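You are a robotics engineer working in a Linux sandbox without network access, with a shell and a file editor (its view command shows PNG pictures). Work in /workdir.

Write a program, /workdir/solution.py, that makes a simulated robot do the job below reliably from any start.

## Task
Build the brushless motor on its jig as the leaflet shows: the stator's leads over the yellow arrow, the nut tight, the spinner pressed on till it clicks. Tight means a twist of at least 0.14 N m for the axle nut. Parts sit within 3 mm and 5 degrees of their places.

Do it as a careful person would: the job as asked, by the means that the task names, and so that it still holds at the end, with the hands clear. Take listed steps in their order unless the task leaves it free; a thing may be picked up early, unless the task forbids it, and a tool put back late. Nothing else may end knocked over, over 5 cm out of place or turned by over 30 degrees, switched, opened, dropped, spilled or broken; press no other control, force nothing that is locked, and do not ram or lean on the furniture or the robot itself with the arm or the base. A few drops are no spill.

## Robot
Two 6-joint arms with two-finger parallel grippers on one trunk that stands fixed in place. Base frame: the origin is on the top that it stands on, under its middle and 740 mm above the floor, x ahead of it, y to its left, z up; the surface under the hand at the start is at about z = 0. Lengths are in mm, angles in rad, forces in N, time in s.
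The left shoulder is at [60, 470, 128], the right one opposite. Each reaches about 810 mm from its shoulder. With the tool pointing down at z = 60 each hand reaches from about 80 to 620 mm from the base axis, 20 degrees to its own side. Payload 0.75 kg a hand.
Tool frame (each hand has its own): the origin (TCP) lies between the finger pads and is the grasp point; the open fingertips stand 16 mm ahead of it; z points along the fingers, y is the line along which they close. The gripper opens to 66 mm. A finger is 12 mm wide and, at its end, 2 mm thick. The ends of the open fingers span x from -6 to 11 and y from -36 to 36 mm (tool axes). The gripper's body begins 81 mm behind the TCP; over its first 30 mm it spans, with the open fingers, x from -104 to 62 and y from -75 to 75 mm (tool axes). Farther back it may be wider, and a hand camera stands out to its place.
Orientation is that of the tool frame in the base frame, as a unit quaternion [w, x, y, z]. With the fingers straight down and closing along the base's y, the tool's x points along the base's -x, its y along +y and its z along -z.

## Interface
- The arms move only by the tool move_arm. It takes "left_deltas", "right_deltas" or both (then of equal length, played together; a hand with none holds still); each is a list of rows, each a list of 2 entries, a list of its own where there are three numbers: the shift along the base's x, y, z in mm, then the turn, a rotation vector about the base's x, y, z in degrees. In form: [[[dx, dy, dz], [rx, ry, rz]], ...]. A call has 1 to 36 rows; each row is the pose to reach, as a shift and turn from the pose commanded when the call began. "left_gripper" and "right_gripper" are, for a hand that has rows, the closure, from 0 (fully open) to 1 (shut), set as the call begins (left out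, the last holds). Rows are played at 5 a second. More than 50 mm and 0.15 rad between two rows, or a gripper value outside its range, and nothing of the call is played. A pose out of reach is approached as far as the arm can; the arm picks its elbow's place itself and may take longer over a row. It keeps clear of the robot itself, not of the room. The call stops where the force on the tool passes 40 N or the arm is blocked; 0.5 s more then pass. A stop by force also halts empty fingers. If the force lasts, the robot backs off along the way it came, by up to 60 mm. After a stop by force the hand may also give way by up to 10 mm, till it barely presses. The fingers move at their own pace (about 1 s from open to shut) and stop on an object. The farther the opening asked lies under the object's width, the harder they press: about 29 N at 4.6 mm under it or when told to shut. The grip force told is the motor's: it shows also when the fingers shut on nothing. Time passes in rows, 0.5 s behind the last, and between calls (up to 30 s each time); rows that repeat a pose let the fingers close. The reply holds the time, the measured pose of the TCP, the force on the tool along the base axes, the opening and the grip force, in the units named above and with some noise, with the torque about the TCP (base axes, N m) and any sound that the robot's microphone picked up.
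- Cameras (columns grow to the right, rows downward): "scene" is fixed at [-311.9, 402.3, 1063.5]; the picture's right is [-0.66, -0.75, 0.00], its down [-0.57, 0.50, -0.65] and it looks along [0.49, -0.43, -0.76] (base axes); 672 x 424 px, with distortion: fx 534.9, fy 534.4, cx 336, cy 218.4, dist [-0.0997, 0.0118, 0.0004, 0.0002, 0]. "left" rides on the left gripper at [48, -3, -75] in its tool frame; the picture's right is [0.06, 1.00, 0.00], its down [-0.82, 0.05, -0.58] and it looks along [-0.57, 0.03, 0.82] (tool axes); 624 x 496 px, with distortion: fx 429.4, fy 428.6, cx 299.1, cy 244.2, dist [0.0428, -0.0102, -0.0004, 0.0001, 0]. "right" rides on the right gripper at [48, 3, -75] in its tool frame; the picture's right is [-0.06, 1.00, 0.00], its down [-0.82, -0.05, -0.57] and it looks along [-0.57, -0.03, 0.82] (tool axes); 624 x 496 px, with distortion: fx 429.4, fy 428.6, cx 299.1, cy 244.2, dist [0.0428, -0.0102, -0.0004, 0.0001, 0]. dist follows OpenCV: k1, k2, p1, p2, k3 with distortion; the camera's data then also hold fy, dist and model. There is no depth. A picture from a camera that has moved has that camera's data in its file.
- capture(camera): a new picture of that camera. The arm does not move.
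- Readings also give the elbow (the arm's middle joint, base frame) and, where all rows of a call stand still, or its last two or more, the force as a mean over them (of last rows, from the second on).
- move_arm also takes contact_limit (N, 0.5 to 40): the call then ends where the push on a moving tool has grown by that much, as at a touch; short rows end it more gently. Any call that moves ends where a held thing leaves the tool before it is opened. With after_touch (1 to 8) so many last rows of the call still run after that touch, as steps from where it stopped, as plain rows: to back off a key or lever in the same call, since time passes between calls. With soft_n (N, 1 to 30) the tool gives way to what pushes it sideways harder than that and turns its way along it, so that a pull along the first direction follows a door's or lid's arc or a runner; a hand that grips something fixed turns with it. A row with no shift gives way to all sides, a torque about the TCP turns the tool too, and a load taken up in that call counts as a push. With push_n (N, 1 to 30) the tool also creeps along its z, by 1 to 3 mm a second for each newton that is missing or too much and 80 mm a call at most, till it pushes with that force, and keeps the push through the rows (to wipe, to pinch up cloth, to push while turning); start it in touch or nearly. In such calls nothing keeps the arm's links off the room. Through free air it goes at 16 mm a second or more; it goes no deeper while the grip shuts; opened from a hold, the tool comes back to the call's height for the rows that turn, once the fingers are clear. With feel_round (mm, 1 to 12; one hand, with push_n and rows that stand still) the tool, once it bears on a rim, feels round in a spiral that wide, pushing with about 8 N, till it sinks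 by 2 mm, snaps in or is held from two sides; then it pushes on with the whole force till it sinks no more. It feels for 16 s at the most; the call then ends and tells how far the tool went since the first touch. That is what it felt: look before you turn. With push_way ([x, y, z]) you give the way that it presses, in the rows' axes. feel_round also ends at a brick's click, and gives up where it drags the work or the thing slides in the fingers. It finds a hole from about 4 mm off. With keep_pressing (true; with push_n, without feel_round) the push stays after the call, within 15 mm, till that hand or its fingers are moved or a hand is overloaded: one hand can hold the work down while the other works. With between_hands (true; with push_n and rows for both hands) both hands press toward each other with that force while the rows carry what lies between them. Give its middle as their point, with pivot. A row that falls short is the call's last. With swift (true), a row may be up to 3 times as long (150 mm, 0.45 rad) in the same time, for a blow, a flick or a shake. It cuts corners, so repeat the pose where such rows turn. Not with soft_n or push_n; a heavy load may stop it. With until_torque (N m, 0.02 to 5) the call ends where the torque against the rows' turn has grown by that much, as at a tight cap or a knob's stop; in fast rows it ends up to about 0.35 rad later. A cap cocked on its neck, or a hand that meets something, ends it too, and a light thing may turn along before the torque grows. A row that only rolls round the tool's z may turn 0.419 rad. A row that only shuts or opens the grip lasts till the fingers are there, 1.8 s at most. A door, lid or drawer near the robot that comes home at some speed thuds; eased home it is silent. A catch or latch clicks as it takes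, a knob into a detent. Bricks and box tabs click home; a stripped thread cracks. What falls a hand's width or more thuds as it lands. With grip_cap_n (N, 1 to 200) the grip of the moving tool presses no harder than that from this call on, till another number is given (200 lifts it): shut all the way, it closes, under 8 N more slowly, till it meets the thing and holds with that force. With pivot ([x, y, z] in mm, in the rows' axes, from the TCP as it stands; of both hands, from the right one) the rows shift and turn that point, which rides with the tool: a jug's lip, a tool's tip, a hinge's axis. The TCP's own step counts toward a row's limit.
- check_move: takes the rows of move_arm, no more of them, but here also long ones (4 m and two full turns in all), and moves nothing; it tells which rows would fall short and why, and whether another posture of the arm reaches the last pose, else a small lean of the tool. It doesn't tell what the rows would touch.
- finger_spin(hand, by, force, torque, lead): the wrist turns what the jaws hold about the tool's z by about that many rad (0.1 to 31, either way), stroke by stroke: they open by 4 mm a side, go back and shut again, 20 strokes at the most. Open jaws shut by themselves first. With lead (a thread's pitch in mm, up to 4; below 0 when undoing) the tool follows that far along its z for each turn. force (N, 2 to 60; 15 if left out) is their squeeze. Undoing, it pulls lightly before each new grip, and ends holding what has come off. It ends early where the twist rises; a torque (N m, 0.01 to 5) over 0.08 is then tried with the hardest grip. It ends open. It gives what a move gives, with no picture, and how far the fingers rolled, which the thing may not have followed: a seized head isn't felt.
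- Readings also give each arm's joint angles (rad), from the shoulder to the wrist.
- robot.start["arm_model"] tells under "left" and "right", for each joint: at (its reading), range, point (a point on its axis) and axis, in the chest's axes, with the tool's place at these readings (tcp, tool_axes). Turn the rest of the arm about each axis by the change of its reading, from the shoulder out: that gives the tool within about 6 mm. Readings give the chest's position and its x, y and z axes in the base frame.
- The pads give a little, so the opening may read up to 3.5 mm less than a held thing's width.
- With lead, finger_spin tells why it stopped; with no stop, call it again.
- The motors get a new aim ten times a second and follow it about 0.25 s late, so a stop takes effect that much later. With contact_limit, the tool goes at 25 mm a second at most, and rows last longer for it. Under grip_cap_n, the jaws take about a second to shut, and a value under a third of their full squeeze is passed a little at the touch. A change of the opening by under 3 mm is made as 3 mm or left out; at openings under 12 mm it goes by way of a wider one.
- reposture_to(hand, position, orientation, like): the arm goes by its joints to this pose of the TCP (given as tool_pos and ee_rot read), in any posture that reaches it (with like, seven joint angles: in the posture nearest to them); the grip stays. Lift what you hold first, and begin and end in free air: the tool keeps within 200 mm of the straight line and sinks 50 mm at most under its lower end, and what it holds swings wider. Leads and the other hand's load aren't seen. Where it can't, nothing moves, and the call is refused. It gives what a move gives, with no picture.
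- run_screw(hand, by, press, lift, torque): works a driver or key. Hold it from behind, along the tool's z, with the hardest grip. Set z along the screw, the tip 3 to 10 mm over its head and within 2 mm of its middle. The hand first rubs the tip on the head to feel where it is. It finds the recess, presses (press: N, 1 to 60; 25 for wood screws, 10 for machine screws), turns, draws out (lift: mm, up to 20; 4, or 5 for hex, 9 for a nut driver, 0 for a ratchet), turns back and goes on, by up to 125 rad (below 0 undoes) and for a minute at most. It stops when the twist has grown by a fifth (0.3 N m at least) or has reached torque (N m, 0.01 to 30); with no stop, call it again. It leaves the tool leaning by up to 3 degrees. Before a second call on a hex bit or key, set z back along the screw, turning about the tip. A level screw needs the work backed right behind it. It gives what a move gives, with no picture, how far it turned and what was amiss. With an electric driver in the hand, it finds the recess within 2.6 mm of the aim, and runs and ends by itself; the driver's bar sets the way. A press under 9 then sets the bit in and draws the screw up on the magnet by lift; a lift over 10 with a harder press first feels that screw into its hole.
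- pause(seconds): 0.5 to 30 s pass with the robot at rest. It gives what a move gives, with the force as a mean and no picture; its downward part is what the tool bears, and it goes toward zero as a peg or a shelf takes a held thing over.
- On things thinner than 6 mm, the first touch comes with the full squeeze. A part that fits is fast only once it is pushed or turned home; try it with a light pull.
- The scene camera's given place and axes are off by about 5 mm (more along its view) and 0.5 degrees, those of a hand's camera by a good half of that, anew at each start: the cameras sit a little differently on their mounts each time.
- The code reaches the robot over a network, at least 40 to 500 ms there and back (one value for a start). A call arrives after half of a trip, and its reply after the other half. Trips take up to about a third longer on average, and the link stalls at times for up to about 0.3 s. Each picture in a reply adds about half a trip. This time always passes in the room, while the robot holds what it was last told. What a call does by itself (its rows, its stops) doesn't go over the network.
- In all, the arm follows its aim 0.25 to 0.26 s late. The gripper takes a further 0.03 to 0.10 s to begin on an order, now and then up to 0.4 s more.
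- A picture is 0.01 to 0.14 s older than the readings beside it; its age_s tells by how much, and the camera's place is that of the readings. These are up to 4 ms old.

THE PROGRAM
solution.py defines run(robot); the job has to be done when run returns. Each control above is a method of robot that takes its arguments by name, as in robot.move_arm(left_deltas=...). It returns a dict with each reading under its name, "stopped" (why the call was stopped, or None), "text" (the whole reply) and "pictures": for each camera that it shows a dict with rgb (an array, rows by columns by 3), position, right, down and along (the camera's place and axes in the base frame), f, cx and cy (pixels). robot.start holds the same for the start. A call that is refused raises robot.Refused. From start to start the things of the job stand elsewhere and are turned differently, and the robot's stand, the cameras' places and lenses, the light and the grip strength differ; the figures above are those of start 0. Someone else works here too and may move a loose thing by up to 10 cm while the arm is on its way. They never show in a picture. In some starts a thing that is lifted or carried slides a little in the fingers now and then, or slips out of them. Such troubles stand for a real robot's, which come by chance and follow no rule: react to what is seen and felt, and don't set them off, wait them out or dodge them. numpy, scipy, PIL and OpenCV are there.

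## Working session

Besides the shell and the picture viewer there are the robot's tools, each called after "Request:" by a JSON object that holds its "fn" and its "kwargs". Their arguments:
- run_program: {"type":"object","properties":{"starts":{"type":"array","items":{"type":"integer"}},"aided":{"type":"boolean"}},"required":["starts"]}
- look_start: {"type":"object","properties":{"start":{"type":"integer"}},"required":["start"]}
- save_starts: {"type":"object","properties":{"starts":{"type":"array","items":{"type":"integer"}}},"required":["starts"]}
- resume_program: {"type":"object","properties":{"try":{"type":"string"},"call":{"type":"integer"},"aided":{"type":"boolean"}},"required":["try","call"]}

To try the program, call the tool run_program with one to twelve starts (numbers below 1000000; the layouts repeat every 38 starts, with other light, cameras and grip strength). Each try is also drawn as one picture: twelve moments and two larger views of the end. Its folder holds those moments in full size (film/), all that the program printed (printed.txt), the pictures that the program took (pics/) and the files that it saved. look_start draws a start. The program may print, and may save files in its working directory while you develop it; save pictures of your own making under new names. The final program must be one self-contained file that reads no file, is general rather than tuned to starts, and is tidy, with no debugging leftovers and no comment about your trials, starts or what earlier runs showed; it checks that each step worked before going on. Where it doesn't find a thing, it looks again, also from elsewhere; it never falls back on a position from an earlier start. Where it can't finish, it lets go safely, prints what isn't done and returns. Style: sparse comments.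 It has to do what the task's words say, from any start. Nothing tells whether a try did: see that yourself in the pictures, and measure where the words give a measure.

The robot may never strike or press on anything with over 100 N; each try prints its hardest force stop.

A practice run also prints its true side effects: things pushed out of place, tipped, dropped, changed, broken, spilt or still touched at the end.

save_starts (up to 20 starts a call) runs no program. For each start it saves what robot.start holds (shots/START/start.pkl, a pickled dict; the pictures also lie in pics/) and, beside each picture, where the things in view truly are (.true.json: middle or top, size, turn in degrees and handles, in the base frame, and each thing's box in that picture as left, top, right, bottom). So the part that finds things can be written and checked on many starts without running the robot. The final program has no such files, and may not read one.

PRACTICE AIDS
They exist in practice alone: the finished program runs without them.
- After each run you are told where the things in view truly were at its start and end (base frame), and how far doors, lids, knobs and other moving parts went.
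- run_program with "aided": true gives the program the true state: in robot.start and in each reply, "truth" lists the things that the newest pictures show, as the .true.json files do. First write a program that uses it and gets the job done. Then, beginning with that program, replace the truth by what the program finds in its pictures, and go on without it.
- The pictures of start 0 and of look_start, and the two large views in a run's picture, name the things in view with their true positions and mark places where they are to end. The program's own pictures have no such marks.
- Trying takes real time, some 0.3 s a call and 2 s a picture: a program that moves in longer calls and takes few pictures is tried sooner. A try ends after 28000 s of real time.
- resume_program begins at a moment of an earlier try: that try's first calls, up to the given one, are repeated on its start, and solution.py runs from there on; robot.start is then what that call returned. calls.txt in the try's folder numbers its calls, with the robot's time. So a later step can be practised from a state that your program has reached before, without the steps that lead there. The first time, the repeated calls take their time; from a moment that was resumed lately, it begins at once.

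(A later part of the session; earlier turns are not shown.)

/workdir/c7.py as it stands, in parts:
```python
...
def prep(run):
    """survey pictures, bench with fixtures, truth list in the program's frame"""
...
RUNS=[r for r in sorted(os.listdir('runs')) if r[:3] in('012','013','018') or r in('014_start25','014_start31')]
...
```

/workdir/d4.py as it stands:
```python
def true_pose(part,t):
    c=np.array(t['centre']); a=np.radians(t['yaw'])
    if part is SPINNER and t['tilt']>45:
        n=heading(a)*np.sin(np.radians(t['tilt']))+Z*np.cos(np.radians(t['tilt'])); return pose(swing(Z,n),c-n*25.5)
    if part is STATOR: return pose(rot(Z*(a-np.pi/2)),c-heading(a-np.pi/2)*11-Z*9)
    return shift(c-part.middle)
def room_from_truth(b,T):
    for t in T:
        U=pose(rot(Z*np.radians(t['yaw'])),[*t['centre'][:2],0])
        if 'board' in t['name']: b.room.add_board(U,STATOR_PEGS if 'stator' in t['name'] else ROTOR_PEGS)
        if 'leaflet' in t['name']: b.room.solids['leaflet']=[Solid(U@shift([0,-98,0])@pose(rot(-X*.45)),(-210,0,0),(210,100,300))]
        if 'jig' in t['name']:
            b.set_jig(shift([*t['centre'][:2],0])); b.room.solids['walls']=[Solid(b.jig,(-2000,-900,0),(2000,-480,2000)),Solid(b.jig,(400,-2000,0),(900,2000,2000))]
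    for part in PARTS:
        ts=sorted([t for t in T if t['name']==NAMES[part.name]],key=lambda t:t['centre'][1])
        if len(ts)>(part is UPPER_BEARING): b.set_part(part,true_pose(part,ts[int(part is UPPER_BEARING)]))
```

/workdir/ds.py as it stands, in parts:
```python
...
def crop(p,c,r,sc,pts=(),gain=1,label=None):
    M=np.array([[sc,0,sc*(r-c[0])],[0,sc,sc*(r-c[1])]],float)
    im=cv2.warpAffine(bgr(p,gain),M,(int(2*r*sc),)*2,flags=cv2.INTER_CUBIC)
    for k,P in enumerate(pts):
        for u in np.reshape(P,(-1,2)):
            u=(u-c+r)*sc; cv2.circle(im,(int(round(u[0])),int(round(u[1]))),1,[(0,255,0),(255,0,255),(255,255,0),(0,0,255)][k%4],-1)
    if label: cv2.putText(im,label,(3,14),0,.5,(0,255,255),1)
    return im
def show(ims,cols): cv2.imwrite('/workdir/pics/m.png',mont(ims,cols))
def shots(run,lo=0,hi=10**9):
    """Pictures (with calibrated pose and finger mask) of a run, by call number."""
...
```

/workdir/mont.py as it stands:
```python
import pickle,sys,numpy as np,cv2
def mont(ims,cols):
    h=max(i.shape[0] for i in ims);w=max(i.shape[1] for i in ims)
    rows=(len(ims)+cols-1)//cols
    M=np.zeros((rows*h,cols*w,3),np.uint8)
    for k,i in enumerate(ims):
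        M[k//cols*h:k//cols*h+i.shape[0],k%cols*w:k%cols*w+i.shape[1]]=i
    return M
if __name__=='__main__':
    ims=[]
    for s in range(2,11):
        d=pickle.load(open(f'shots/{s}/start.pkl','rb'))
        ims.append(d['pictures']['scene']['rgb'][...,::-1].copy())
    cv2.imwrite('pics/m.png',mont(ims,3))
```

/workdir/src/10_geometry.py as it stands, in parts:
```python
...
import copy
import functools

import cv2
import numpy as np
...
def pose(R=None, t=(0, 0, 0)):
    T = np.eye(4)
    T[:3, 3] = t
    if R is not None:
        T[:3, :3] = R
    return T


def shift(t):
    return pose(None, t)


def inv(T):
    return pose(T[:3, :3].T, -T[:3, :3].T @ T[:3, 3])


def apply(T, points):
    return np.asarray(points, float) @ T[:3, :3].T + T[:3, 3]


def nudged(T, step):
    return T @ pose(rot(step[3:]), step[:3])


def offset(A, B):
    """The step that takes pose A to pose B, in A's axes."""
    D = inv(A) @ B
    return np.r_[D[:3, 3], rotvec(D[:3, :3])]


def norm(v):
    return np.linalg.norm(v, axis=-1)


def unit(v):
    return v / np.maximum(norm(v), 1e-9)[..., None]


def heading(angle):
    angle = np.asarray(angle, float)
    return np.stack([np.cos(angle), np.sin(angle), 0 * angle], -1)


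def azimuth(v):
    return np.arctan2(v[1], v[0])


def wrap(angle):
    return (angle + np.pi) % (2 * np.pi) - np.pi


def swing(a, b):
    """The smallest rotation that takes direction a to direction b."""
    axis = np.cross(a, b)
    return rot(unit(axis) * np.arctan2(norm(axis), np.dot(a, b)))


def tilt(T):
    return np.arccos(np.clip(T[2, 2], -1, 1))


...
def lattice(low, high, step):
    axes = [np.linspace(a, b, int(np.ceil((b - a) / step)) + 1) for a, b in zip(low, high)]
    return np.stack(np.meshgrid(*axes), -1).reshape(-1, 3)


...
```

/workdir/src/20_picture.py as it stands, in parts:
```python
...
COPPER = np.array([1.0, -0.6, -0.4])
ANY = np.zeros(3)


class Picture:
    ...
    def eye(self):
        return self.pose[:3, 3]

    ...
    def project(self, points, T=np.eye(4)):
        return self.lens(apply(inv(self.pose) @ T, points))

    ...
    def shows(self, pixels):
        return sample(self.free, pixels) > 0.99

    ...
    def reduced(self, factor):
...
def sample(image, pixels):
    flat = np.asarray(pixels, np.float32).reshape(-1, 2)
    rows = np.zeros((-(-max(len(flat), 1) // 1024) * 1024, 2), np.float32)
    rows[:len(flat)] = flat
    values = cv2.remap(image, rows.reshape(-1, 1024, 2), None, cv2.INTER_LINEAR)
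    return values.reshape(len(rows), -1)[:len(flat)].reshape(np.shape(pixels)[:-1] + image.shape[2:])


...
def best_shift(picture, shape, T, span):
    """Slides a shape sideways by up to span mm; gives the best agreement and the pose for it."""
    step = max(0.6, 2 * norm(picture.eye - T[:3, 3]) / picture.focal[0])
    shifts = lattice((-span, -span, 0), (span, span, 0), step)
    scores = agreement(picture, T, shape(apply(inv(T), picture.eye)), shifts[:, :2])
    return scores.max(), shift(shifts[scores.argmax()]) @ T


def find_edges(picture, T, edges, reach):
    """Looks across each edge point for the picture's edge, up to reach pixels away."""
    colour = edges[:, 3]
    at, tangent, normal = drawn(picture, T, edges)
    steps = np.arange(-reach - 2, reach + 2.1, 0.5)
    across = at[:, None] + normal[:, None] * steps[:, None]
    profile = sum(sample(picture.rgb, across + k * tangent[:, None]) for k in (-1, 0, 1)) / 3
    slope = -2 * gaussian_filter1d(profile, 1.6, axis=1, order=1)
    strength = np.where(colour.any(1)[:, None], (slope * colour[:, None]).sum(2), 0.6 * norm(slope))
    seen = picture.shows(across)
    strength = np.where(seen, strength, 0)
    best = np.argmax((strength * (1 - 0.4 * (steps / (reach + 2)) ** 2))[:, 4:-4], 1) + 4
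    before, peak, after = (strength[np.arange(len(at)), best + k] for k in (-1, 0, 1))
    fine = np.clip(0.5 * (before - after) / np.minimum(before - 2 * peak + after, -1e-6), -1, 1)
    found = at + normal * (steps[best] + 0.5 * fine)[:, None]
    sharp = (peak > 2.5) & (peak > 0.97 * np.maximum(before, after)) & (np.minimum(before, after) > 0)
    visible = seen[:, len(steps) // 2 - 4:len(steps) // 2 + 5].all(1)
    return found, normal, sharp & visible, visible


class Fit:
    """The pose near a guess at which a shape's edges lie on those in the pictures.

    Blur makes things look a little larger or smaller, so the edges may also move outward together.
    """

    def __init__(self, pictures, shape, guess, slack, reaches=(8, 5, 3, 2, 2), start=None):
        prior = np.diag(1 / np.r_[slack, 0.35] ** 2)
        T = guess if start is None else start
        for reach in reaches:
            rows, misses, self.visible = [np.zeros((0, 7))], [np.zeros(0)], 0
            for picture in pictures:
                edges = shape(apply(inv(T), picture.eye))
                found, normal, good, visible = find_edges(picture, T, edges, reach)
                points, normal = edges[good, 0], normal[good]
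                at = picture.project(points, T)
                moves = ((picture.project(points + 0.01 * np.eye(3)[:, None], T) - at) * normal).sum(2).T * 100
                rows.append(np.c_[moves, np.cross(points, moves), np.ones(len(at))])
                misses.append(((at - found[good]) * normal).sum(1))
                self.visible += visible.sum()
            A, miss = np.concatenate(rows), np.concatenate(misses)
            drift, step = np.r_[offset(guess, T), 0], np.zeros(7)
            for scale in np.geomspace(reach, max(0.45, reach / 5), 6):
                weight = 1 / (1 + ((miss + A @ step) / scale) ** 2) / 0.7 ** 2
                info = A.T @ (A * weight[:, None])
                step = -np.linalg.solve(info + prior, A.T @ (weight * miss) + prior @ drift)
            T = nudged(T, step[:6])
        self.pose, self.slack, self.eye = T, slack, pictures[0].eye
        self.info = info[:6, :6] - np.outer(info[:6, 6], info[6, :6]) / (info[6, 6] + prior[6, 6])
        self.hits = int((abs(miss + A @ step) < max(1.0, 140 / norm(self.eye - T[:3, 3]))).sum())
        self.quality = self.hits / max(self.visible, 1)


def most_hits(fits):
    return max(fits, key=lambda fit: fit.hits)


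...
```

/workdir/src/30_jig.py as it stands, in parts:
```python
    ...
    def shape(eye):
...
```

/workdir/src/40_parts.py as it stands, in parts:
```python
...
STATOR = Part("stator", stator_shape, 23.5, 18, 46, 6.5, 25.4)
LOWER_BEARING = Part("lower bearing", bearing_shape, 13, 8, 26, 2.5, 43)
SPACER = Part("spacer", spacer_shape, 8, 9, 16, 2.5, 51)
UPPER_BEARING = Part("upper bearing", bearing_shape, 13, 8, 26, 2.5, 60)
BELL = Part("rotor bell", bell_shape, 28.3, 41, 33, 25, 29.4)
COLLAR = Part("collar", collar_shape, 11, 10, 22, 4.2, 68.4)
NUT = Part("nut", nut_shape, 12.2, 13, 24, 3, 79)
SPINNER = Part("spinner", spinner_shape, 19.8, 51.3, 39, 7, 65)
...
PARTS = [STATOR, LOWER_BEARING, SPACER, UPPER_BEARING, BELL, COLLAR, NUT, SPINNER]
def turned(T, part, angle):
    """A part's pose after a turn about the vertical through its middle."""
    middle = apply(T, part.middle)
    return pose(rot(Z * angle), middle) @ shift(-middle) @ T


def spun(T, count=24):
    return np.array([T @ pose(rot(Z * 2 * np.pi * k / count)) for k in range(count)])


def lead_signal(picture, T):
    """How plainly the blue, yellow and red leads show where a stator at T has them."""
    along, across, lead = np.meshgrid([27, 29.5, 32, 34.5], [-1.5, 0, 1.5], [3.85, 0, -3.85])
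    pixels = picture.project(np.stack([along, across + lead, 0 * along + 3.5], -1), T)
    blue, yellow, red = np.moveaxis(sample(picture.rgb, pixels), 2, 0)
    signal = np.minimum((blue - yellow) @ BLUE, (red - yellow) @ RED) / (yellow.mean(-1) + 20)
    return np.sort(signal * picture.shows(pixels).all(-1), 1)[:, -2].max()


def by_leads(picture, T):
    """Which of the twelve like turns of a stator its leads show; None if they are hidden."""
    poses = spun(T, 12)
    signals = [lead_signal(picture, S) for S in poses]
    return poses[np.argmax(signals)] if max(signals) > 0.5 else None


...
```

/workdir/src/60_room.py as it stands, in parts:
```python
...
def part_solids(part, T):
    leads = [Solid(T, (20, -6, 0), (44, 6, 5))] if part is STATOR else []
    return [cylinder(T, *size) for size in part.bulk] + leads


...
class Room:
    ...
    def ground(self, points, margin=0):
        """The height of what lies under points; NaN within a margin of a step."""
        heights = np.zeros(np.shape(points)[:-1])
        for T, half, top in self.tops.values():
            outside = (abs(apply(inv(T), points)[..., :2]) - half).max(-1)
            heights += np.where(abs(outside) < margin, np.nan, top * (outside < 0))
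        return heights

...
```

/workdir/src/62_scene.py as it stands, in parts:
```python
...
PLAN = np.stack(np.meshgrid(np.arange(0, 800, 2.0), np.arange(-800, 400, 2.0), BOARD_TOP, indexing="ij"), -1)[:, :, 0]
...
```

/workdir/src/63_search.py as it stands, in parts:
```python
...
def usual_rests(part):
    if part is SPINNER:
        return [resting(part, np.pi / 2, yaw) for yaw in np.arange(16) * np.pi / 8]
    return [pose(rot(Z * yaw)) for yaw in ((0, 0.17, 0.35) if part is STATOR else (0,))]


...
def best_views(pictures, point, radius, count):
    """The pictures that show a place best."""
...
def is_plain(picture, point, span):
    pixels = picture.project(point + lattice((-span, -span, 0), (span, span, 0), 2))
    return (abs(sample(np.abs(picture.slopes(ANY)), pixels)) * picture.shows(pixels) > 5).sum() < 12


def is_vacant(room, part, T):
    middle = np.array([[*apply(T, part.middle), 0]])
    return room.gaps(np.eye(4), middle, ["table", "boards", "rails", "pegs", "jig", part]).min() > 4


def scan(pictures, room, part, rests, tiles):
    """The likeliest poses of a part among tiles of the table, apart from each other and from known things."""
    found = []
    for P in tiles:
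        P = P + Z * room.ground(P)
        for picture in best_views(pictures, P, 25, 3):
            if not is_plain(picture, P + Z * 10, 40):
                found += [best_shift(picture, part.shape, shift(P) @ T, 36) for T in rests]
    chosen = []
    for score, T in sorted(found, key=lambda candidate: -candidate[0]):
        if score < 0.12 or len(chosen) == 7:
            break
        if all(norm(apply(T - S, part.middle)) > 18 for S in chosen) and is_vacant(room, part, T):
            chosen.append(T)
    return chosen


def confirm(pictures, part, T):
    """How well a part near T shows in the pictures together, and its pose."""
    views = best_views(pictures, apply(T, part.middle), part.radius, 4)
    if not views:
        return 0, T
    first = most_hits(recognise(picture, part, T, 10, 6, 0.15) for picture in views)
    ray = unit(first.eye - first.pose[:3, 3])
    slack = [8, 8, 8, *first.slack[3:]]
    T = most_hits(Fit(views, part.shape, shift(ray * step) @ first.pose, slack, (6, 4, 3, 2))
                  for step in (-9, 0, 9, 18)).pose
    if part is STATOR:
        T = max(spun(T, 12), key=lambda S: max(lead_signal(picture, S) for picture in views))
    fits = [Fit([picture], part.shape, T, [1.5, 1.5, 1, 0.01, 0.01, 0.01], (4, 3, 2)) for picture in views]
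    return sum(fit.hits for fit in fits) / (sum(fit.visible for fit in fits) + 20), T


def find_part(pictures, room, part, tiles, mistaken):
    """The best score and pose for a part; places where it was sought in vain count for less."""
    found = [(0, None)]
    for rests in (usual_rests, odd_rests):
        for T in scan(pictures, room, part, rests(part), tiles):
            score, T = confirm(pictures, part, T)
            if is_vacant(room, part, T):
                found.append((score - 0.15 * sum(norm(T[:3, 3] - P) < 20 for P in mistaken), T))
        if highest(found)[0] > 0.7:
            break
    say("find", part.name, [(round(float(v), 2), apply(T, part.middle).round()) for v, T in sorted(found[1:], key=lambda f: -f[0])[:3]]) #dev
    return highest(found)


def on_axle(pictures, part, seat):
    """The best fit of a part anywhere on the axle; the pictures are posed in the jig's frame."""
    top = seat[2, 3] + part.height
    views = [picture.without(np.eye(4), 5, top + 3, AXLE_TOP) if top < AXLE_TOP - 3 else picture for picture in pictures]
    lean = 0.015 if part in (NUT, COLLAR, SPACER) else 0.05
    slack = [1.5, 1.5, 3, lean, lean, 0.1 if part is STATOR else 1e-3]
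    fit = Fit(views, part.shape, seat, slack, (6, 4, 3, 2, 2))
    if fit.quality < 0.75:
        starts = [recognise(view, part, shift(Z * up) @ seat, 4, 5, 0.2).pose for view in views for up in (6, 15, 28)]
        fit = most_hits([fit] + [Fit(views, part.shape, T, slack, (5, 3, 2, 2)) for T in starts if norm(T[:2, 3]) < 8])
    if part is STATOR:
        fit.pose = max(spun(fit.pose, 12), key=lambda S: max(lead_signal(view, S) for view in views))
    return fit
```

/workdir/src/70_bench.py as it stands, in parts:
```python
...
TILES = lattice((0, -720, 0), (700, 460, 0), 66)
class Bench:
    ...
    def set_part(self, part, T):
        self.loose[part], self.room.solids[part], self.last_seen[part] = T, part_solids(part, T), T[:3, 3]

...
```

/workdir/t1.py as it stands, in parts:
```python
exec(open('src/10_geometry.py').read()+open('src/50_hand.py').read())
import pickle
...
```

```bash
cd /workdir; cat > c8.py <<'E'
from c7 import *
for run in RUNS:
    P,b,true=prep(run); T=true(SPINNER)[0]; c=apply(T,SPINNER.middle)
    def ch(v): v=v.reshape(-1,3); m=v.mean(1)+20; return np.c_[(v[:,0]-v[:,2])/m,(v[:,0]-v[:,1])/m,m/100]
    def st(v): return ' '.join('%.2f/%.2f/%.2f'%tuple(np.percentile(v[:,k],[15,50,85])) for k in range(2))
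    sp=[];tb=[];wd=[]
    for p in P:
        px=p.project(PLAN[::5,::5].reshape(-1,3)); g=b.room.ground(PLAN[::5,::5].reshape(-1,3),12); ok=p.shows(px)&(norm(PLAN[::5,::5].reshape(-1,3)-p.eye)<420)
        v=sample(p.rgb,px); tb.append(v[ok&(g==0)]); wd.append(v[ok&(g==12)])
    for p in best_views(P,c,20,4):
        pts=lattice((-8,-8,8),(8,8,38),3); px=p.project(pts,T); sp.append(sample(p.rgb,px)[p.shows(px)])
    print(run,'sp',st(ch(np.concatenate(sp))),'| table',st(ch(np.concatenate(tb))),'| wood',st(ch(np.concatenate(wd))))
E
python3 c8.py
```

```text
012_start1 sp 0.33/0.38/0.42 0.09/0.11/0.13 | table 0.10/0.11/0.17 0.00/0.01/0.03 | wood 0.49/0.54/0.59 0.19/0.22/0.24
012_start11 sp 0.06/0.12/0.24 -0.01/-0.00/0.03 | table -0.03/-0.01/0.05 -0.06/-0.05/-0.03 | wood 0.38/0.44/0.50 0.13/0.16/0.18
012_start35 sp 0.23/0.30/0.36 0.04/0.07/0.10 | table 0.08/0.09/0.15 -0.01/-0.00/0.01 | wood 0.49/0.53/0.58 0.18/0.21/0.24
012_start9 sp 0.08/0.22/0.26 0.00/0.04/0.06 | table 0.08/0.10/0.17 -0.01/-0.00/0.02 | wood 0.48/0.54/0.61 0.18/0.21/0.24
013_start11 sp 0.06/0.11/0.20 -0.01/-0.00/0.02 | table -0.03/-0.01/0.05 -0.06/-0.05/-0.03 | wood 0.38/0.44/0.50 0.13/0.16/0.18
013_start13 sp 0.23/0.31/0.38 0.06/0.08/0.11 | table 0.12/0.14/0.19 0.01/0.02/0.04 | wood 0.52/0.57/0.63 0.20/0.23/0.26
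013_start25 sp 0.15/0.26/0.32 0.01/0.05/0.07 | table 0.04/0.07/0.12 -0.03/-0.02/-0.00 | wood 0.47/0.52/0.57 0.17/0.19/0.23
013_start31 sp 0.13/0.22/0.31 0.02/0.06/0.09 | table 0.06/0.08/0.15 -0.00/0.01/0.03 | wood 0.41/0.51/0.57 0.13/0.22/0.24
014_start25 sp 0.15/0.26/0.32 0.01/0.05/0.07 | table 0.04/0.07/0.12 -0.03/-0.02/-0.00 | wood 0.47/0.52/0.57 0.17/0.19/0.23
014_start31 sp 0.14/0.22/0.31 0.02/0.06/0.09 | table 0.06/0.08/0.15 -0.00/0.01/0.03 | wood 0.41/0.51/0.57 0.13/0.22/0.24
018_start39 sp 0.39/0.43/0.46 0.12/0.13/0.14 | table 0.12/0.14/0.20 0.01/0.02/0.04 | wood 0.44/0.57/0.63 0.12/0.23/0.26
018_start42 sp 0.31/0.39/0.44 0.06/0.10/0.12 | table 0.09/0.11/0.17 -0.02/-0.01/0.01 | wood 0.52/0.56/0.61 0.18/0.21/0.23
018_start47 sp 0.02/0.08/0.11 -0.03/-0.02/-0.01 | table -0.05/-0.04/0.03 -0.07/-0.07/-0.05 | wood 0.34/0.40/0.46 0.09/0.13/0.15
018_start69 sp 0.20/0.27/0.35 0.03/0.05/0.09 | table 0.09/0.12/0.18 -0.01/-0.00/0.02 | wood 0.51/0.55/0.61 0.19/0.21/0.24
```

```bash
cd /workdir; cat > c9.py <<'E'
from c7 import *
part=SPINNER
for run in RUNS[int(sys.argv[1])::2]:
    P,b,true=prep(run); c=apply(true(part)[0],part.middle); out=[]
    for q in PARTS[:-1]:
        for k,T in enumerate(true(q)): b.room.solids[q.name+str(k)]=part_solids(q,T)
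    t0=time.time(); R={p:p.reduced(2) for p in P}; found=[]
    for Q in TILES:
        Q=Q+Z*b.room.ground(Q)
        for p in best_views(P,Q,25,3): found+=[(*best_shift(R[p],part.shape,shift(Q)@T,36),p) for T in usual_rests(part)]
    t1=time.time()
    found=[f for f in sorted(found,key=lambda f:-f[0])[:600] if is_vacant(b.room,part,f[1])][:200]
    good=[i for i,(s,T,p) in enumerate(found) if norm(apply(T,part.middle)-c)<15]
    fits=[]
    for s,T,p in found:
        f=Fit([p],part.shape,T,[6,6,6,.15,.15,1e-3],(8,5,3,2)); f.score=f.hits/(f.visible+20); fits.append(f)
    ch=[]
    for f in sorted(fits,key=lambda f:-f.score):
        if all(norm(apply(f.pose-g.pose,part.middle))>18 for g in ch): ch.append(f)
    t2=time.time()
    C=[confirm(P,part,f.pose) for f in ch[:7]]
    print(run,good[:4],' '.join(f"{f.score:.2f}>{v:.2f}{'*' if norm(apply(T,part.middle)-c)<15 else ''}" for f,(v,T) in zip(ch,C)),f'{t1-t0:.0f} {t2-t1:.0f} {time.time()-t2:.0f}',flush=True)
E
(python3 c9.py 0 > /tmp/a.txt &  python3 c9.py 1 > /tmp/b.txt; wait); cat /tmp/a.txt /tmp/b.txt | sort
```

```text
012_start1 [1, 11, 113, 119] 0.78>0.81* 0.53>0.34 0.51>0.45 0.51>0.35 0.50>0.37 0.49>0.37 0.45>0.41 11 2 6
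012_start11 [9, 16, 19, 22] 0.72>0.74* 0.67>0.55 0.56>0.42 0.55>0.32 0.52>0.35 0.50>0.40 0.50>0.42 11 2 6
012_start35 [27, 28, 55, 72] 0.69>0.71* 0.53>0.47 0.51>0.41 0.49>0.46 0.49>0.42 0.47>0.38 0.47>0.37 10 2 6
012_start9 [3, 6, 19, 24] 0.76>0.79* 0.57>0.40 0.54>0.48 0.54>0.38 0.53>0.77* 0.49>0.48 0.47>0.41 11 2 6
013_start11 [5, 9, 12, 14] 0.74>0.78* 0.70>0.55 0.51>0.38 0.50>0.39 0.49>0.43 0.47>0.35 0.47>0.37 11 2 5
013_start13 [3, 4, 5, 7] 0.72>0.85* 0.52>0.35 0.51>0.41 0.49>0.35 0.49>0.36 0.49>0.40 0.47>0.34 11 2 6
013_start25 [7, 8, 16, 19] 0.53>0.54* 0.49>0.47 0.47>0.46 0.46>0.41* 0.45>0.35 0.45>0.43 0.45>0.42 11 2 6
013_start31 [4, 51, 54, 72] 0.69>0.52* 0.54>0.49 0.51>0.42 0.48>0.40 0.48>0.36 0.47>0.43 0.46>0.33 11 2 7
014_start25 [8, 24, 26, 29] 0.55>0.72* 0.51>0.61 0.46>0.44 0.46>0.36* 0.46>0.38 0.46>0.42 0.45>0.28 11 2 5
014_start31 [4, 82, 86, 102] 0.71>0.57* 0.54>0.42 0.52>0.36 0.51>0.38 0.48>0.39 0.48>0.43 0.46>0.44 10 2 6
018_start39 [21, 33, 125, 139] 0.74>0.84* 0.56>0.41 0.51>0.43 0.49>0.39 0.48>0.47 0.48>0.45 0.47>0.30 11 2 7
018_start42 [0, 20, 111, 147] 0.74>0.79* 0.51>0.31 0.49>0.38 0.47>0.36 0.46>0.29 0.45>0.26 0.45>0.45 11 2 7
018_start47 [0, 3, 22, 58] 0.74>0.80* 0.57>0.42 0.56>0.36 0.55>0.80* 0.52>0.41 0.49>0.50 0.48>0.45 11 2 6
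018_start69 [10, 114, 117, 145] 0.59>0.41* 0.52>0.44 0.51>0.40 0.50>0.38 0.49>0.34 0.48>0.39 0.48>0.34 11 2 6
```

```bash
cd /workdir; cat > c10.py <<'E'
from c7 import *
part=SPINNER; ims=[]
for run in ['018_start69','013_start25','013_start31']:
    P,b,true=prep(run); Tt=true(part)[0]; c=apply(Tt,part.middle); out=[]
    R={p:p.reduced(2) for p in P}; found=[]
    for Q in TILES[norm(TILES-c)<90]:
        Q=Q+Z*b.room.ground(Q)
        for p in best_views(P,Q,25,3): found+=[(*best_shift(R[p],part.shape,shift(Q)@T,36),p) for T in usual_rests(part)]
    found=[f for f in sorted(found,key=lambda f:-f[0])[:30] if norm(apply(f[1],part.middle)-c)<15]
    fits=[Fit([p],part.shape,T,[6,6,6,.15,.15,1e-3],(8,5,3,2)) for s,T,p in found]
    f=max(fits,key=lambda f:f.hits/(f.visible+20)); v,T=confirm(P,part,f.pose)
    print(run,[(round(f.quality,2),offset(Tt,f.pose)[:3].round(1),round(np.degrees(np.arccos(Tt[:3,2]@f.pose[:3,2])))) for f in fits],v,offset(Tt,T)[:3])
    V=best_views(P,c,20,4)
    for p in V:
        g=Fit([p],part.shape,T,[1.5,1.5,1,.01,.01,.01],(4,3,2)); h=Fit([p],part.shape,Tt,[3,3,3,.05,.05,.01],(6,4,3,2))
        ims.append(crop(p,p.project(c),60,3.5,[p.project(part.shape(apply(inv(g.pose),p.eye))[:,0],g.pose)],1,f'{g.quality:.2f} true {h.quality:.2f} {offset(Tt,h.pose)[:3].round(1)}'))
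    ims+=[ims[-1]*0]*(4-len(V))
show(ims,4)
E
python3 c10.py
```

```text
018_start69 [(np.float64(0.76), array([-1.5, -0.1, -0.2]), 1), (np.float64(0.44), array([9.6, 4.8, 1.7]), 17), (np.float64(0.39), array([ 9.9,  8.4, -2.1]), 10), (np.float64(0.44), array([-2.8,  3. , -3. ]), 11), (np.float64(0.29), array([16.6, 10.3, 36. ]), 140), (np.float64(0.29), array([-17.6,   4.3,  35.2]), 125), (np.float64(0.42), array([18. , 25.8, 34.9]), 126), (np.float64(0.33), array([-14.1,   9.4,  30.4]), 114), (np.float64(0.25), array([-0.5,  8.7, 44.3]), 166), (np.float64(0.34), array([-11. ,  13.7,   2.9]), 24), (np.float64(0.29), array([-15.7,   6.4,  34.3]), 139)] 0.413265306122449 [ 0.61  9.28 -2.46]
013_start25 [(np.float64(0.63), array([-7.6,  4.9,  0.3]), 4), (np.float64(0.46), array([-5.4,  1. ,  0.1]), 9), (np.float64(0.63), array([-13. ,   5.5,   0.9]), 8), (np.float64(0.61), array([-13.6,   5.6,   1. ]), 8), (np.float64(0.68), array([-18.4,   9.7,  -0.9]), 5), (np.float64(0.32), array([ -1.1, -20.3,  13.1]), 76), (np.float64(0.39), array([ -2.8, -14.5,  32.4]), 114), (np.float64(0.45), array([-3.8, 11.9, 13.4]), 46), (np.float64(0.34), array([ -3.8, -19.2,  21.5]), 96), (np.float64(0.42), array([-3.9, -7.3, 39.7]), 133), (np.float64(0.37), array([  0. , -21.8,   8.7]), 41), (np.float64(0.51), array([-14.4, -13.6,  38. ]), 140)] 0.7733333333333333 [-0.45  1.69  0.6 ]
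013_start31 [(np.float64(0.9), array([0.5, 0.9, 0. ]), 2), (np.float64(0.48), array([-3.1,  3.7, -3.2]), 13), (np.float64(0.45), array([11.8,  5.3,  2. ]), 19), (np.float64(0.28), array([20.6, 17. ,  4.9]), 7), (np.float64(0.43), array([ 4.5,  0.9, 41.7]), 157), (np.float64(0.36), array([-5.7, 14. , 36.1]), 138), (np.float64(0.3), array([20.8,  7.8, 36.9]), 129), (np.float64(0.53), array([ 5.3, 13.9, 38.8]), 159), (np.float64(0.34), array([-22.5,   2.9,  30.9]), 118), (np.float64(0.51), array([-2.9, 15.5,  2.4]), 22)] 0.5204081632653061 [ 2.43  4.39 -1.77]
```

View /workdir/pics/m.png

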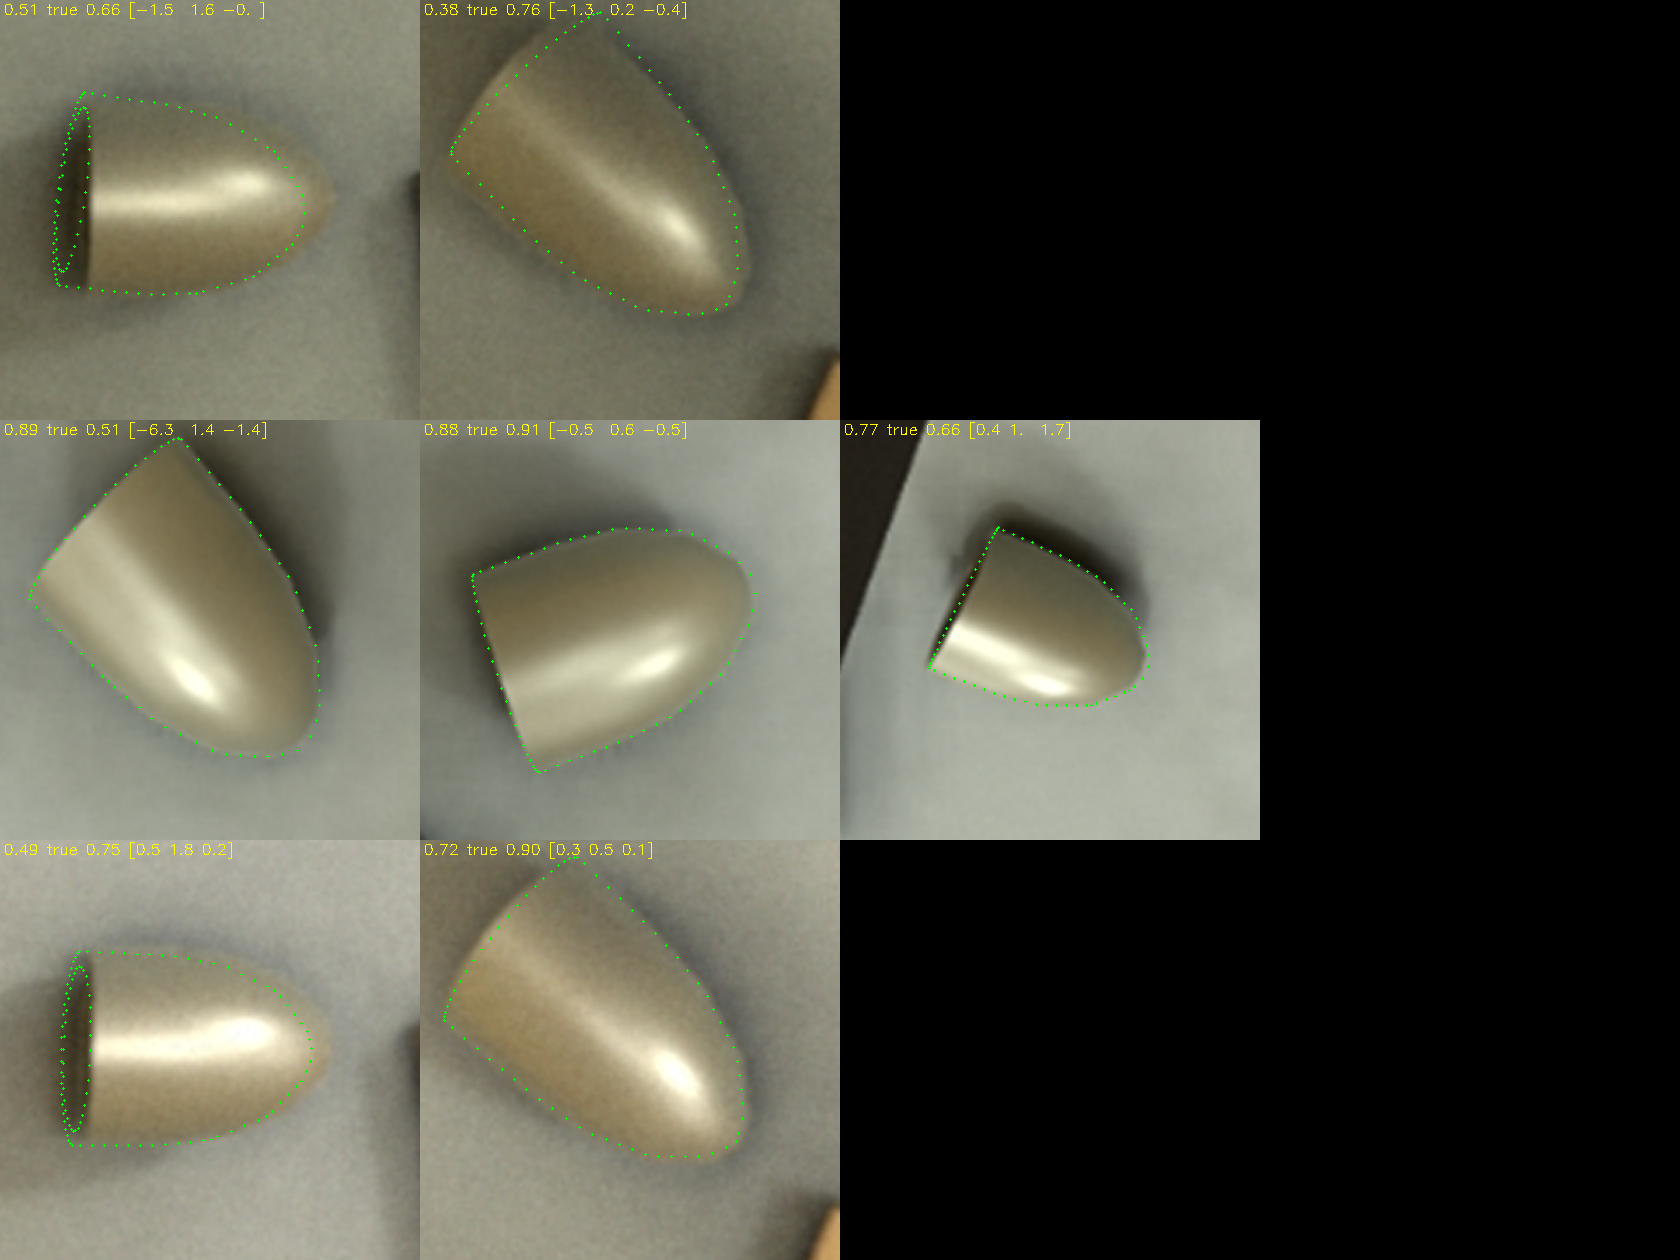

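```bash
cd /workdir; cat > c11.py <<'E'
from c7 import *
import ds
part=SPINNER
src=open('src/20_picture.py').read(); i=src.index('def find_edges'); j=src.index('class Fit')
fe=src[i:j].replace('0.6 * norm(slope))','norm(slope @ MM))')
exec(fe,ds.__dict__)
rng=np.random.default_rng(0); data=[]
for run in RUNS:
    P,b,true=prep(run); Tt=true(part)[0]; c=apply(Tt,part.middle); V=best_views(P,c,20,4)
    data+=[(p,Tt) for p in V]
for k in (1,2,3,4):
  for l in (0.6,0.4):
    ds.MM=l*(np.full((3,3),1/3)+k*(np.eye(3)-1/3)); rng=np.random.default_rng(0); q=[];e=[];fq=[]
    for p,Tt in data:
        for _ in range(6):
            S=shift(rng.normal(size=3)*[2,2,4])@turned(Tt,part,rng.uniform(-.2,.2)); f=Fit([p],part.shape,S,[6,6,6,.15,.15,1e-3],(8,5,3,2)); q.append(f.quality); e.append(norm(apply(f.pose-Tt,part.middle)[:2]))
            S=shift(heading(rng.uniform(0,7))*90)@turned(Tt,part,rng.uniform(-3,3)); S=best_shift(p,part.shape,S,30)[1]; f=Fit([p],part.shape,S,[6,6,6,.15,.15,1e-3],(8,5,3,2)); fq.append(f.hits/(f.visible+20))
    print(k,l,'q',np.percentile(q,[10,25,50,75]),'err',np.percentile(e,[50,75,90]),'false',np.percentile(fq,[50,90,99]))
E
python3 c11.py
```

```text
1 0.6 q [0.43 0.62 0.81 0.91] err [2.3  3.41 4.8 ] false [0.15 0.3  0.42]
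1 0.4 q [0.37 0.57 0.72 0.84] err [2.29 3.35 4.58] false [0.13 0.27 0.43]
2 0.6 q [0.53 0.79 0.9  0.97] err [1.7  3.04 4.55] false [0.15 0.3  0.44]
2 0.4 q [0.49 0.76 0.88 0.96] err [1.71 2.99 4.41] false [0.12 0.27 0.43]
3 0.6 q [0.55 0.82 0.92 1.  ] err [1.66 2.94 4.39] false [0.16 0.3  0.48]
3 0.4 q [0.57 0.82 0.92 1.  ] err [1.66 2.85 4.35] false [0.13 0.27 0.47]
4 0.6 q [0.56 0.81 0.93 1.  ] err [1.67 2.76 4.04] false [0.18 0.31 0.46]
4 0.4 q [0.58 0.81 0.93 1.  ] err [1.68 2.79 4.34] false [0.13 0.27 0.41]
```

```bash
cd /workdir; python3 - <<'E'
s=open('src/20_picture.py').read()
s=s.replace("ANY = np.zeros(3)\n","ANY = np.zeros(3)\nTINT = 1.35 * np.eye(3) - 0.3  # Makes a change of hue count for more than one of brightness.\n")
s=s.replace("0.6 * norm(slope))","norm(slope @ TINT))")
s=s.replace('''        self.quality = self.hits / max(self.visible, 1)
''','''        self.quality, self.score = self.hits / max(self.visible, 1), self.hits / (self.visible + 20)
''')
s=s.replace('''def most_hits(fits):
    return max(fits, key=lambda fit: fit.hits)
''','''def best_fit(fits):
    return max(fits, key=lambda fit: fit.score)
''')
open('src/20_picture.py','w').write(s)
E
grep -n "most_hits\|fit.hits)" src/* | cut -c1-150
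```

```text
src/40_parts.py:118:        return most_hits(Fit([picture], part.shape, S, slack, (7, 5, 3, 2, 2)) for S in poses)
src/50_hand.py:167:        best = max(fits, key=lambda fit: fit.hits)
src/62_scene.py:17:    fit = most_hits(Fit([picture], jig_shape(), S, [5, 5, 0.01, 1e-4, 1e-4, 0.1], (3, 2, 2))
src/62_scene.py:84:            boards.append(most_hits(fits).pose)
src/63_search.py:66:    first = most_hits(recognise(picture, part, T, 10, 6, 0.15) for picture in views)
src/63_search.py:69:    T = most_hits(Fit(views, part.shape, shift(ray * step) @ first.pose, slack, (6, 4, 3, 2))
src/63_search.py:100:        fit = most_hits([fit] + [Fit(views, part.shape, T, slack, (5, 3, 2, 2)) for T in starts if norm(T[:2, 3]) < 8])
src/70_bench.py:108:            fit = most_hits([fit] + [Fit([view], shape, S, fit.slack, (5, 3, 2, 2)) for S in starts])
src/75_handling.py:52:            fit = most_hits([fit, recognise(picture, part, tool @ hand.held, 12, 5, 0.25)])
```

```bash
cd /workdir; sed -i 's/most_hits/best_fit/g' src/*.py; python3 - <<'E'
s=open('src/50_hand.py').read()
s=s.replace("best = max(fits, key=lambda fit: fit.hits)","best = best_fit(fits)")
open('src/50_hand.py','w').write(s)

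s=open('src/40_parts.py').read()
i=s.index('def by_leads')
s=s[:i]+'''def by_leads(pictures, T):
    """Which of the twelve like turns of a stator its leads show; T itself if they are hidden."""
    poses = spun(T, 12)
    signals = np.array([max(lead_signal(picture, S) for picture in pictures) for S in poses])
    second, first = np.sort(signals)[-2:]
    return poses[signals.argmax()] if first > max(0.2, 2.5 * second) else T


def leeway(part, T, sideways, rise, lean):
    """How far a fit may stray from T, in the part's axes."""
    if part in (NUT, COLLAR, SPACER):
        lean = min(lean, 0.015)  # Their outlines do not tell a lean.
    return [*norm(T[:3, :3].T * [sideways, sideways, rise]), lean, lean, 0.15 if part is STATOR else 1e-3]


def recognise(picture, part, T, span, rise, lean):
    """The best fit of a part within span mm sideways of T; its height and lean may be about so far off."""
    slack = leeway(part, T, 4, rise, lean)
    angles = {STATOR: (0, 0.17, -0.17), SPINNER: (0, 0.15, -0.15)}.get(part, [0])

    def best(kept, guesses):
        slid = [best_shift(picture, part.shape, turned(S, part, angle), span)[1] for S in guesses for angle in angles]
        return best_fit(Fit([picture], part.shape, S, slack, (7, 5, 3, 2, 2)) for S in [kept, *slid])

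    fit = best(T, [T])
    if fit.quality < 0.8 and slack[3] > 0.02:
        fit = best(fit.pose, [nudged(T, [0, 0, 0, *heading(angle) * 1.2 * lean]) for angle in np.arange(6) * np.pi / 3])
    if part is STATOR:
        return Fit([picture], part.shape, by_leads([picture], fit.pose), slack, (3, 2, 2))
    fit.pose = pose(swing(T[:3, 2], fit.pose[:3, 2]) @ T[:3, :3], fit.pose[:3, 3])
    return fit

'''
s=s.replace("np.meshgrid([27, 29.5, 32, 34.5],","np.meshgrid([27, 29.5, 32, 34.5, 36.5],")
open('src/40_parts.py','w').write(s)

s=open('src/63_search.py').read()
i=s.index('def scan'); j=s.index('def find_part')
s=s[:i]+'''def scan(pictures, room, part, rests, tiles):
    """The likeliest poses of a part among tiles of the table, apart from each other and from known things."""
    coarse = {picture: picture.reduced(2) if part is SPINNER else picture for picture in pictures}
    found = []
    for P in tiles:
        P = P + Z * room.ground(P)
        for picture in best_views(pictures, P, 25, 3):
            if not is_plain(picture, P + Z * 10, 40):
                found += [(*best_shift(coarse[picture], part.shape, shift(P) @ T, 36), picture) for T in rests]
    found.sort(key=lambda candidate: -candidate[0])
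    reaches = (8, 5, 3, 2) if part is SPINNER else (4, 3, 2)
    fits = (Fit([picture], part.shape, T, leeway(part, T, 5, 6, 0.15), reaches)
            for score, T, picture in found if score > 0.12 and is_vacant(room, part, T))
    chosen = []
    for fit in sorted(itertools.islice(fits, 40 + 10 * len(rests)), key=lambda fit: -fit.score):
        if all(norm(apply(fit.pose - T, part.middle)) > 18 for T in chosen):
            chosen.append(fit.pose)
    return chosen[:6]


def confirm(pictures, part, T):
    """How well a part near T shows in the pictures together, and its pose."""
    views = best_views(pictures, apply(T, part.middle), part.radius, 4)
    if not views:
        return 0, T
    starts = [T, best_fit(recognise(picture, part, T, 10, 6, 0.15) for picture in views).pose]
    ray = unit(views[0].eye - T[:3, 3])
    T = best_fit(Fit(views, part.shape, shift(ray * step) @ S, leeway(part, T, 8, 8, 0.15), (6, 4, 3, 2))
                 for S in starts for step in (-9, 0, 9, 18)).pose
    if part is STATOR:
        T = by_leads(views, T)
    fits = [Fit([picture], part.shape, T, leeway(part, T, 1.5, 1, 0.01), (4, 3, 2)) for picture in views]
    return sum(fit.hits for fit in fits) / (sum(fit.visible for fit in fits) + 20), T


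'''+s[j:]
s=s.replace('''    lean = 0.015 if part in (NUT, COLLAR, SPACER) else 0.05
    slack = [1.5, 1.5, 3, lean, lean, 0.1 if part is STATOR else 1e-3]
''','''    slack = leeway(part, seat, 1.5, 3, 0.05)
''')
s=s.replace('''        fit.pose = max(spun(fit.pose, 12), key=lambda S: max(lead_signal(view, S) for view in views))
''','''        fit.pose = by_leads(views, fit.pose)
''')
open('src/63_search.py','w').write(s)
s=open('src/10_geometry.py').read()
s=s.replace("import functools\n","import functools\nimport itertools\n")
open('src/10_geometry.py','w').write(s)
s=open('src/20_picture.py').read()
s=s.replace("self.pose, self.slack, self.eye = T, slack, pictures[0].eye\n","self.pose, self.slack = T, slack\n").replace("140 / norm(self.eye - T[:3, 3])","140 / norm(pictures[0].eye - T[:3, 3])")
open('src/20_picture.py','w').write(s)
E
cat > c12.py <<'E'
from c7 import *
import ds
R=sys.argv[2:] or RUNS
for run in R[int(sys.argv[1])::2]:
    P,b,true=prep(run); out=[]; t0=time.time()
    for part in (STATOR, BELL, LOWER_BEARING, UPPER_BEARING, COLLAR, SPACER, NUT, SPINNER):
        L=[]; ds.say=lambda *a:L.append(a)
        v,T=find_part(P,b.room,part,TILES,[]); b.set_part(part,T)
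        tt=true(part); e=min([norm(apply(T-S,part.middle)) for S in tt] or [-1]); 
        other=[s for s,c in L[-1][2] if min([norm(c-apply(S,part.middle)) for S in tt] or [99])>18]
        out.append(f"{part.name[:3]} {v:.2f}/{max(other or [0]):.2f}"+(f" E{e:.0f}" if e>6 else '')+(f" y{np.degrees(wrap(azimuth(T[:3,0])-azimuth(tt[0][:3,0]))):.0f}" if part is STATOR and tt else ''))
    print(run,'; '.join(out),f'{time.time()-t0:.0f}s',flush=True)
E
(timeout 570 python3 c12.py 0 > /tmp/a.txt 2>&1 &  timeout 570 python3 c12.py 1 > /tmp/b.txt 2>&1; wait); cat /tmp/a.txt /tmp/b.txt | sort
```

```text
012_start1 sta 0.91/0.25 y0; rot 0.87/0.26; low 0.92/0.47; upp 0.92/0.47; col 0.81/0.18; spa 0.79/0.33; nut 0.89/0.36; spi 0.84/0.43 30s
012_start11 sta 0.90/0.33 y0; rot 0.83/0.25; low 0.92/0.50; upp 0.92/0.50; col 0.86/0.31; spa 0.81/0.40; nut 0.84/0.35; spi 0.78/0.43 30s
012_start35 sta 0.94/0.34 y0; rot 0.89/0.30; low 0.92/0.54; upp 0.92/0.54; col 0.79/0.13; spa 0.78/0.37; nut 0.84/0.44; spi 0.75/0.42 30s
012_start9 sta 0.74/0.00 y-179; rot 0.84/0.26; low 0.92/0.49; upp 0.92/0.49; col 0.83/0.31; spa 0.79/0.43; nut 0.84/0.39; spi 0.84/0.52 41s
013_start11 sta 0.90/0.21 y-0; rot 0.85/0.26; low 0.92/0.51; upp 0.91/0.51 E7; col 0.88/0.30; spa 0.80/0.42; nut 0.85/0.45; spi 0.86/0.53 29s
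013_start13 sta 0.89/0.33 y-1; rot 0.85/0.29; low 0.92/0.00; upp 0.92/0.48; col 0.87/0.24; spa 0.79/0.32; nut 0.88/0.48; spi 0.90/0.45 30s
013_start25 sta 0.89/0.26 y1; rot 0.85/0.34; low 0.92/0.50; upp 0.91/0.50; col 0.88/0.18; spa 0.77/0.28; nut 0.81/0.51; spi 0.82/0.43 31s
013_start31 sta 0.92/0.28 y0; rot 0.82/0.27; low 0.92/0.52; upp 0.92/0.52; col 0.84/0.28; spa 0.82/0.35; nut 0.88/0.42; spi 0.82/0.45 30s
014_start25 sta 0.89/0.24 y1; rot 0.86/0.35; low 0.92/0.00; upp 0.91/0.48; col 0.87/0.17; spa 0.79/0.34; nut 0.81/0.51; spi 0.70/0.36 E11 31s
014_start31 sta 0.92/0.30 y0; rot 0.83/0.30; low 0.92/0.53; upp 0.92/0.53; col 0.83/0.32; spa 0.81/0.40; nut 0.88/0.37; spi 0.83/0.47 30s
018_start39 sta 0.92/0.24 y-1; rot 0.86/0.31; low 0.92/0.46; upp 0.92/0.46; col 0.76/0.28; spa 0.78/0.35; nut 0.88/0.49; spi 0.84/0.42 30s
018_start42 sta 0.95/0.27 y-0; rot 0.82/0.29; low 0.92/0.00; upp 0.78/0.43; col 0.79/0.17; spa 0.81/0.34; nut 0.85/0.45; spi 0.81/0.38 29s
018_start47 sta 0.76/0.28 y1; rot 0.81/0.35; low 0.92/0.48; upp 0.92/0.48; col 0.85/0.35; spa 0.82/0.40; nut 0.81/0.33; spi 0.84/0.41 31s
018_start69 sta 0.93/0.20 y0; rot 0.83/0.24; low 0.92/0.52; upp 0.92/0.52; col 0.83/0.19; spa 0.84/0.34; nut 0.88/0.47; spi 0.82/0.43 28s
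```

```bash
cd /workdir; cat > c13.py <<'E'
from c7 import *
rows=[]
for run in RUNS:
    P,b,true=prep(run); Tt=true(STATOR)[0]
    v,T=find_part(P,b.room,STATOR,TILES[norm(TILES-Tt[:3,3])<110],[])
    S=min(spun(T,12),key=lambda S:abs(wrap(azimuth(S[:3,0])-azimuth(Tt[:3,0]))))
    A,d=shots(run,d_lo:=1,10**9); end=min([l[0] for l in d['log'] if l[0]>P[-1].n and l[2].get('grip_cap_n')] or [10**9])
    out=[]
    for p in A:
        if P[0].n<=p.n<end and p.shows(p.project(apply(S,STATOR.middle))) and norm(p.eye-S[:3,3])<480:
            f=Fit([p],stator_shape,S,leeway(STATOR,S,3,3,.1),(5,3,2)); sg=[lead_signal(p,U) for U in spun(f.pose,12)]
            if f.quality>.5: out.append(f"{'c' if p.n>P[-1].n else ''}{sg[0]:.2f}/{max(sg[1:]):.2f}")
    print(run,round(np.degrees(tilt(T))),' '.join(out[:14]),flush=True)
E
python3 c13.py
```

```text
012_start1 4 0.49/0.11 0.59/0.03 0.08/0.04 0.79/0.00 c0.68/0.07 c1.02/0.01 c0.98/0.01
012_start11 0 0.39/0.10 0.75/0.00 0.70/0.01 c0.86/0.01 c0.84/0.01 c0.91/0.01
012_start35 1 0.51/0.08 0.58/0.06 0.68/0.05 0.86/0.03 c0.84/0.10 c0.88/0.02
012_start9 26 0.40/0.26 0.46/0.19 0.27/0.09 0.26/0.09 c0.77/0.12
013_start11 0 0.41/0.11 0.76/0.01 0.69/0.01 c0.85/0.01 c0.96/0.01 c0.90/0.01
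013_start13 4 0.57/0.07 0.74/0.02 0.00/0.00 0.78/0.01 c1.01/0.04 c0.85/0.04 c0.77/0.03
013_start25 17 0.39/0.11 0.53/0.06 0.75/0.04 c0.84/0.22 c0.76/0.05 c0.67/0.10
013_start31 0 0.00/0.13 0.74/0.01 0.71/0.01 c0.82/0.02 c0.90/0.01 c0.87/0.02
014_start25 17 0.35/0.09 0.49/0.10 0.74/0.03 c0.89/0.04 c0.80/0.09 c0.80/0.16
014_start31 0 0.00/0.13 0.75/0.02 0.73/0.01 c0.80/0.02 c0.89/0.02 c0.86/0.01
018_start39 3 0.59/0.07 0.75/0.01 0.08/0.03 0.00/0.00 c0.66/0.06 c0.46/0.13 c0.47/0.16 c0.64/0.01 c0.87/0.00 c0.34/0.03 c0.85/0.01 c0.36/0.21 c0.57/0.17 c0.44/0.15
018_start42 1 0.80/0.05 0.76/0.20 0.65/0.06 0.74/0.01 c0.99/0.15 c1.02/0.02 c0.90/0.01
018_start47 26 0.59/0.16 0.39/0.18 0.26/0.09 0.39/0.14 c0.51/0.04 c0.18/0.02 c0.23/0.01 c0.38/0.13 c0.66/0.10 c0.40/0.05 c0.00/0.11 c0.59/0.11 c0.42/0.17 c0.26/0.06
018_start69 1 -0.00/0.17 0.88/0.01 0.71/0.01 c0.84/0.03 c0.86/0.02 c0.87/0.01
```

```bash
cd /workdir; python3 - <<'E'
s=open('src/40_parts.py').read()
i=s.index('def by_leads'); j=s.index('def leeway')
s=s[:i]+'''def by_leads(pictures, T, doubt=0.3):
    """Which of the twelve like turns of a stator its leads show; T itself unless another is plainly better."""
    poses = spun(T, 12)
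    signals = np.array([max(lead_signal(picture, S) for picture in pictures) for S in poses])
    return poses[signals.argmax()] if signals.max() > signals[0] + doubt else T


'''+s[j:]
open('src/40_parts.py','w').write(s)
s=open('src/63_search.py').read()
s=s.replace("T = by_leads(views, T)","T = by_leads(views, T, 0)")
open('src/63_search.py','w').write(s)
E
grep -n "turned(" src/*
```

```text
src/40_parts.py:82:def turned(T, part, angle):
src/40_parts.py:121:        slid = [best_shift(picture, part.shape, turned(S, part, angle), span)[1] for S in guesses for angle in angles]
```

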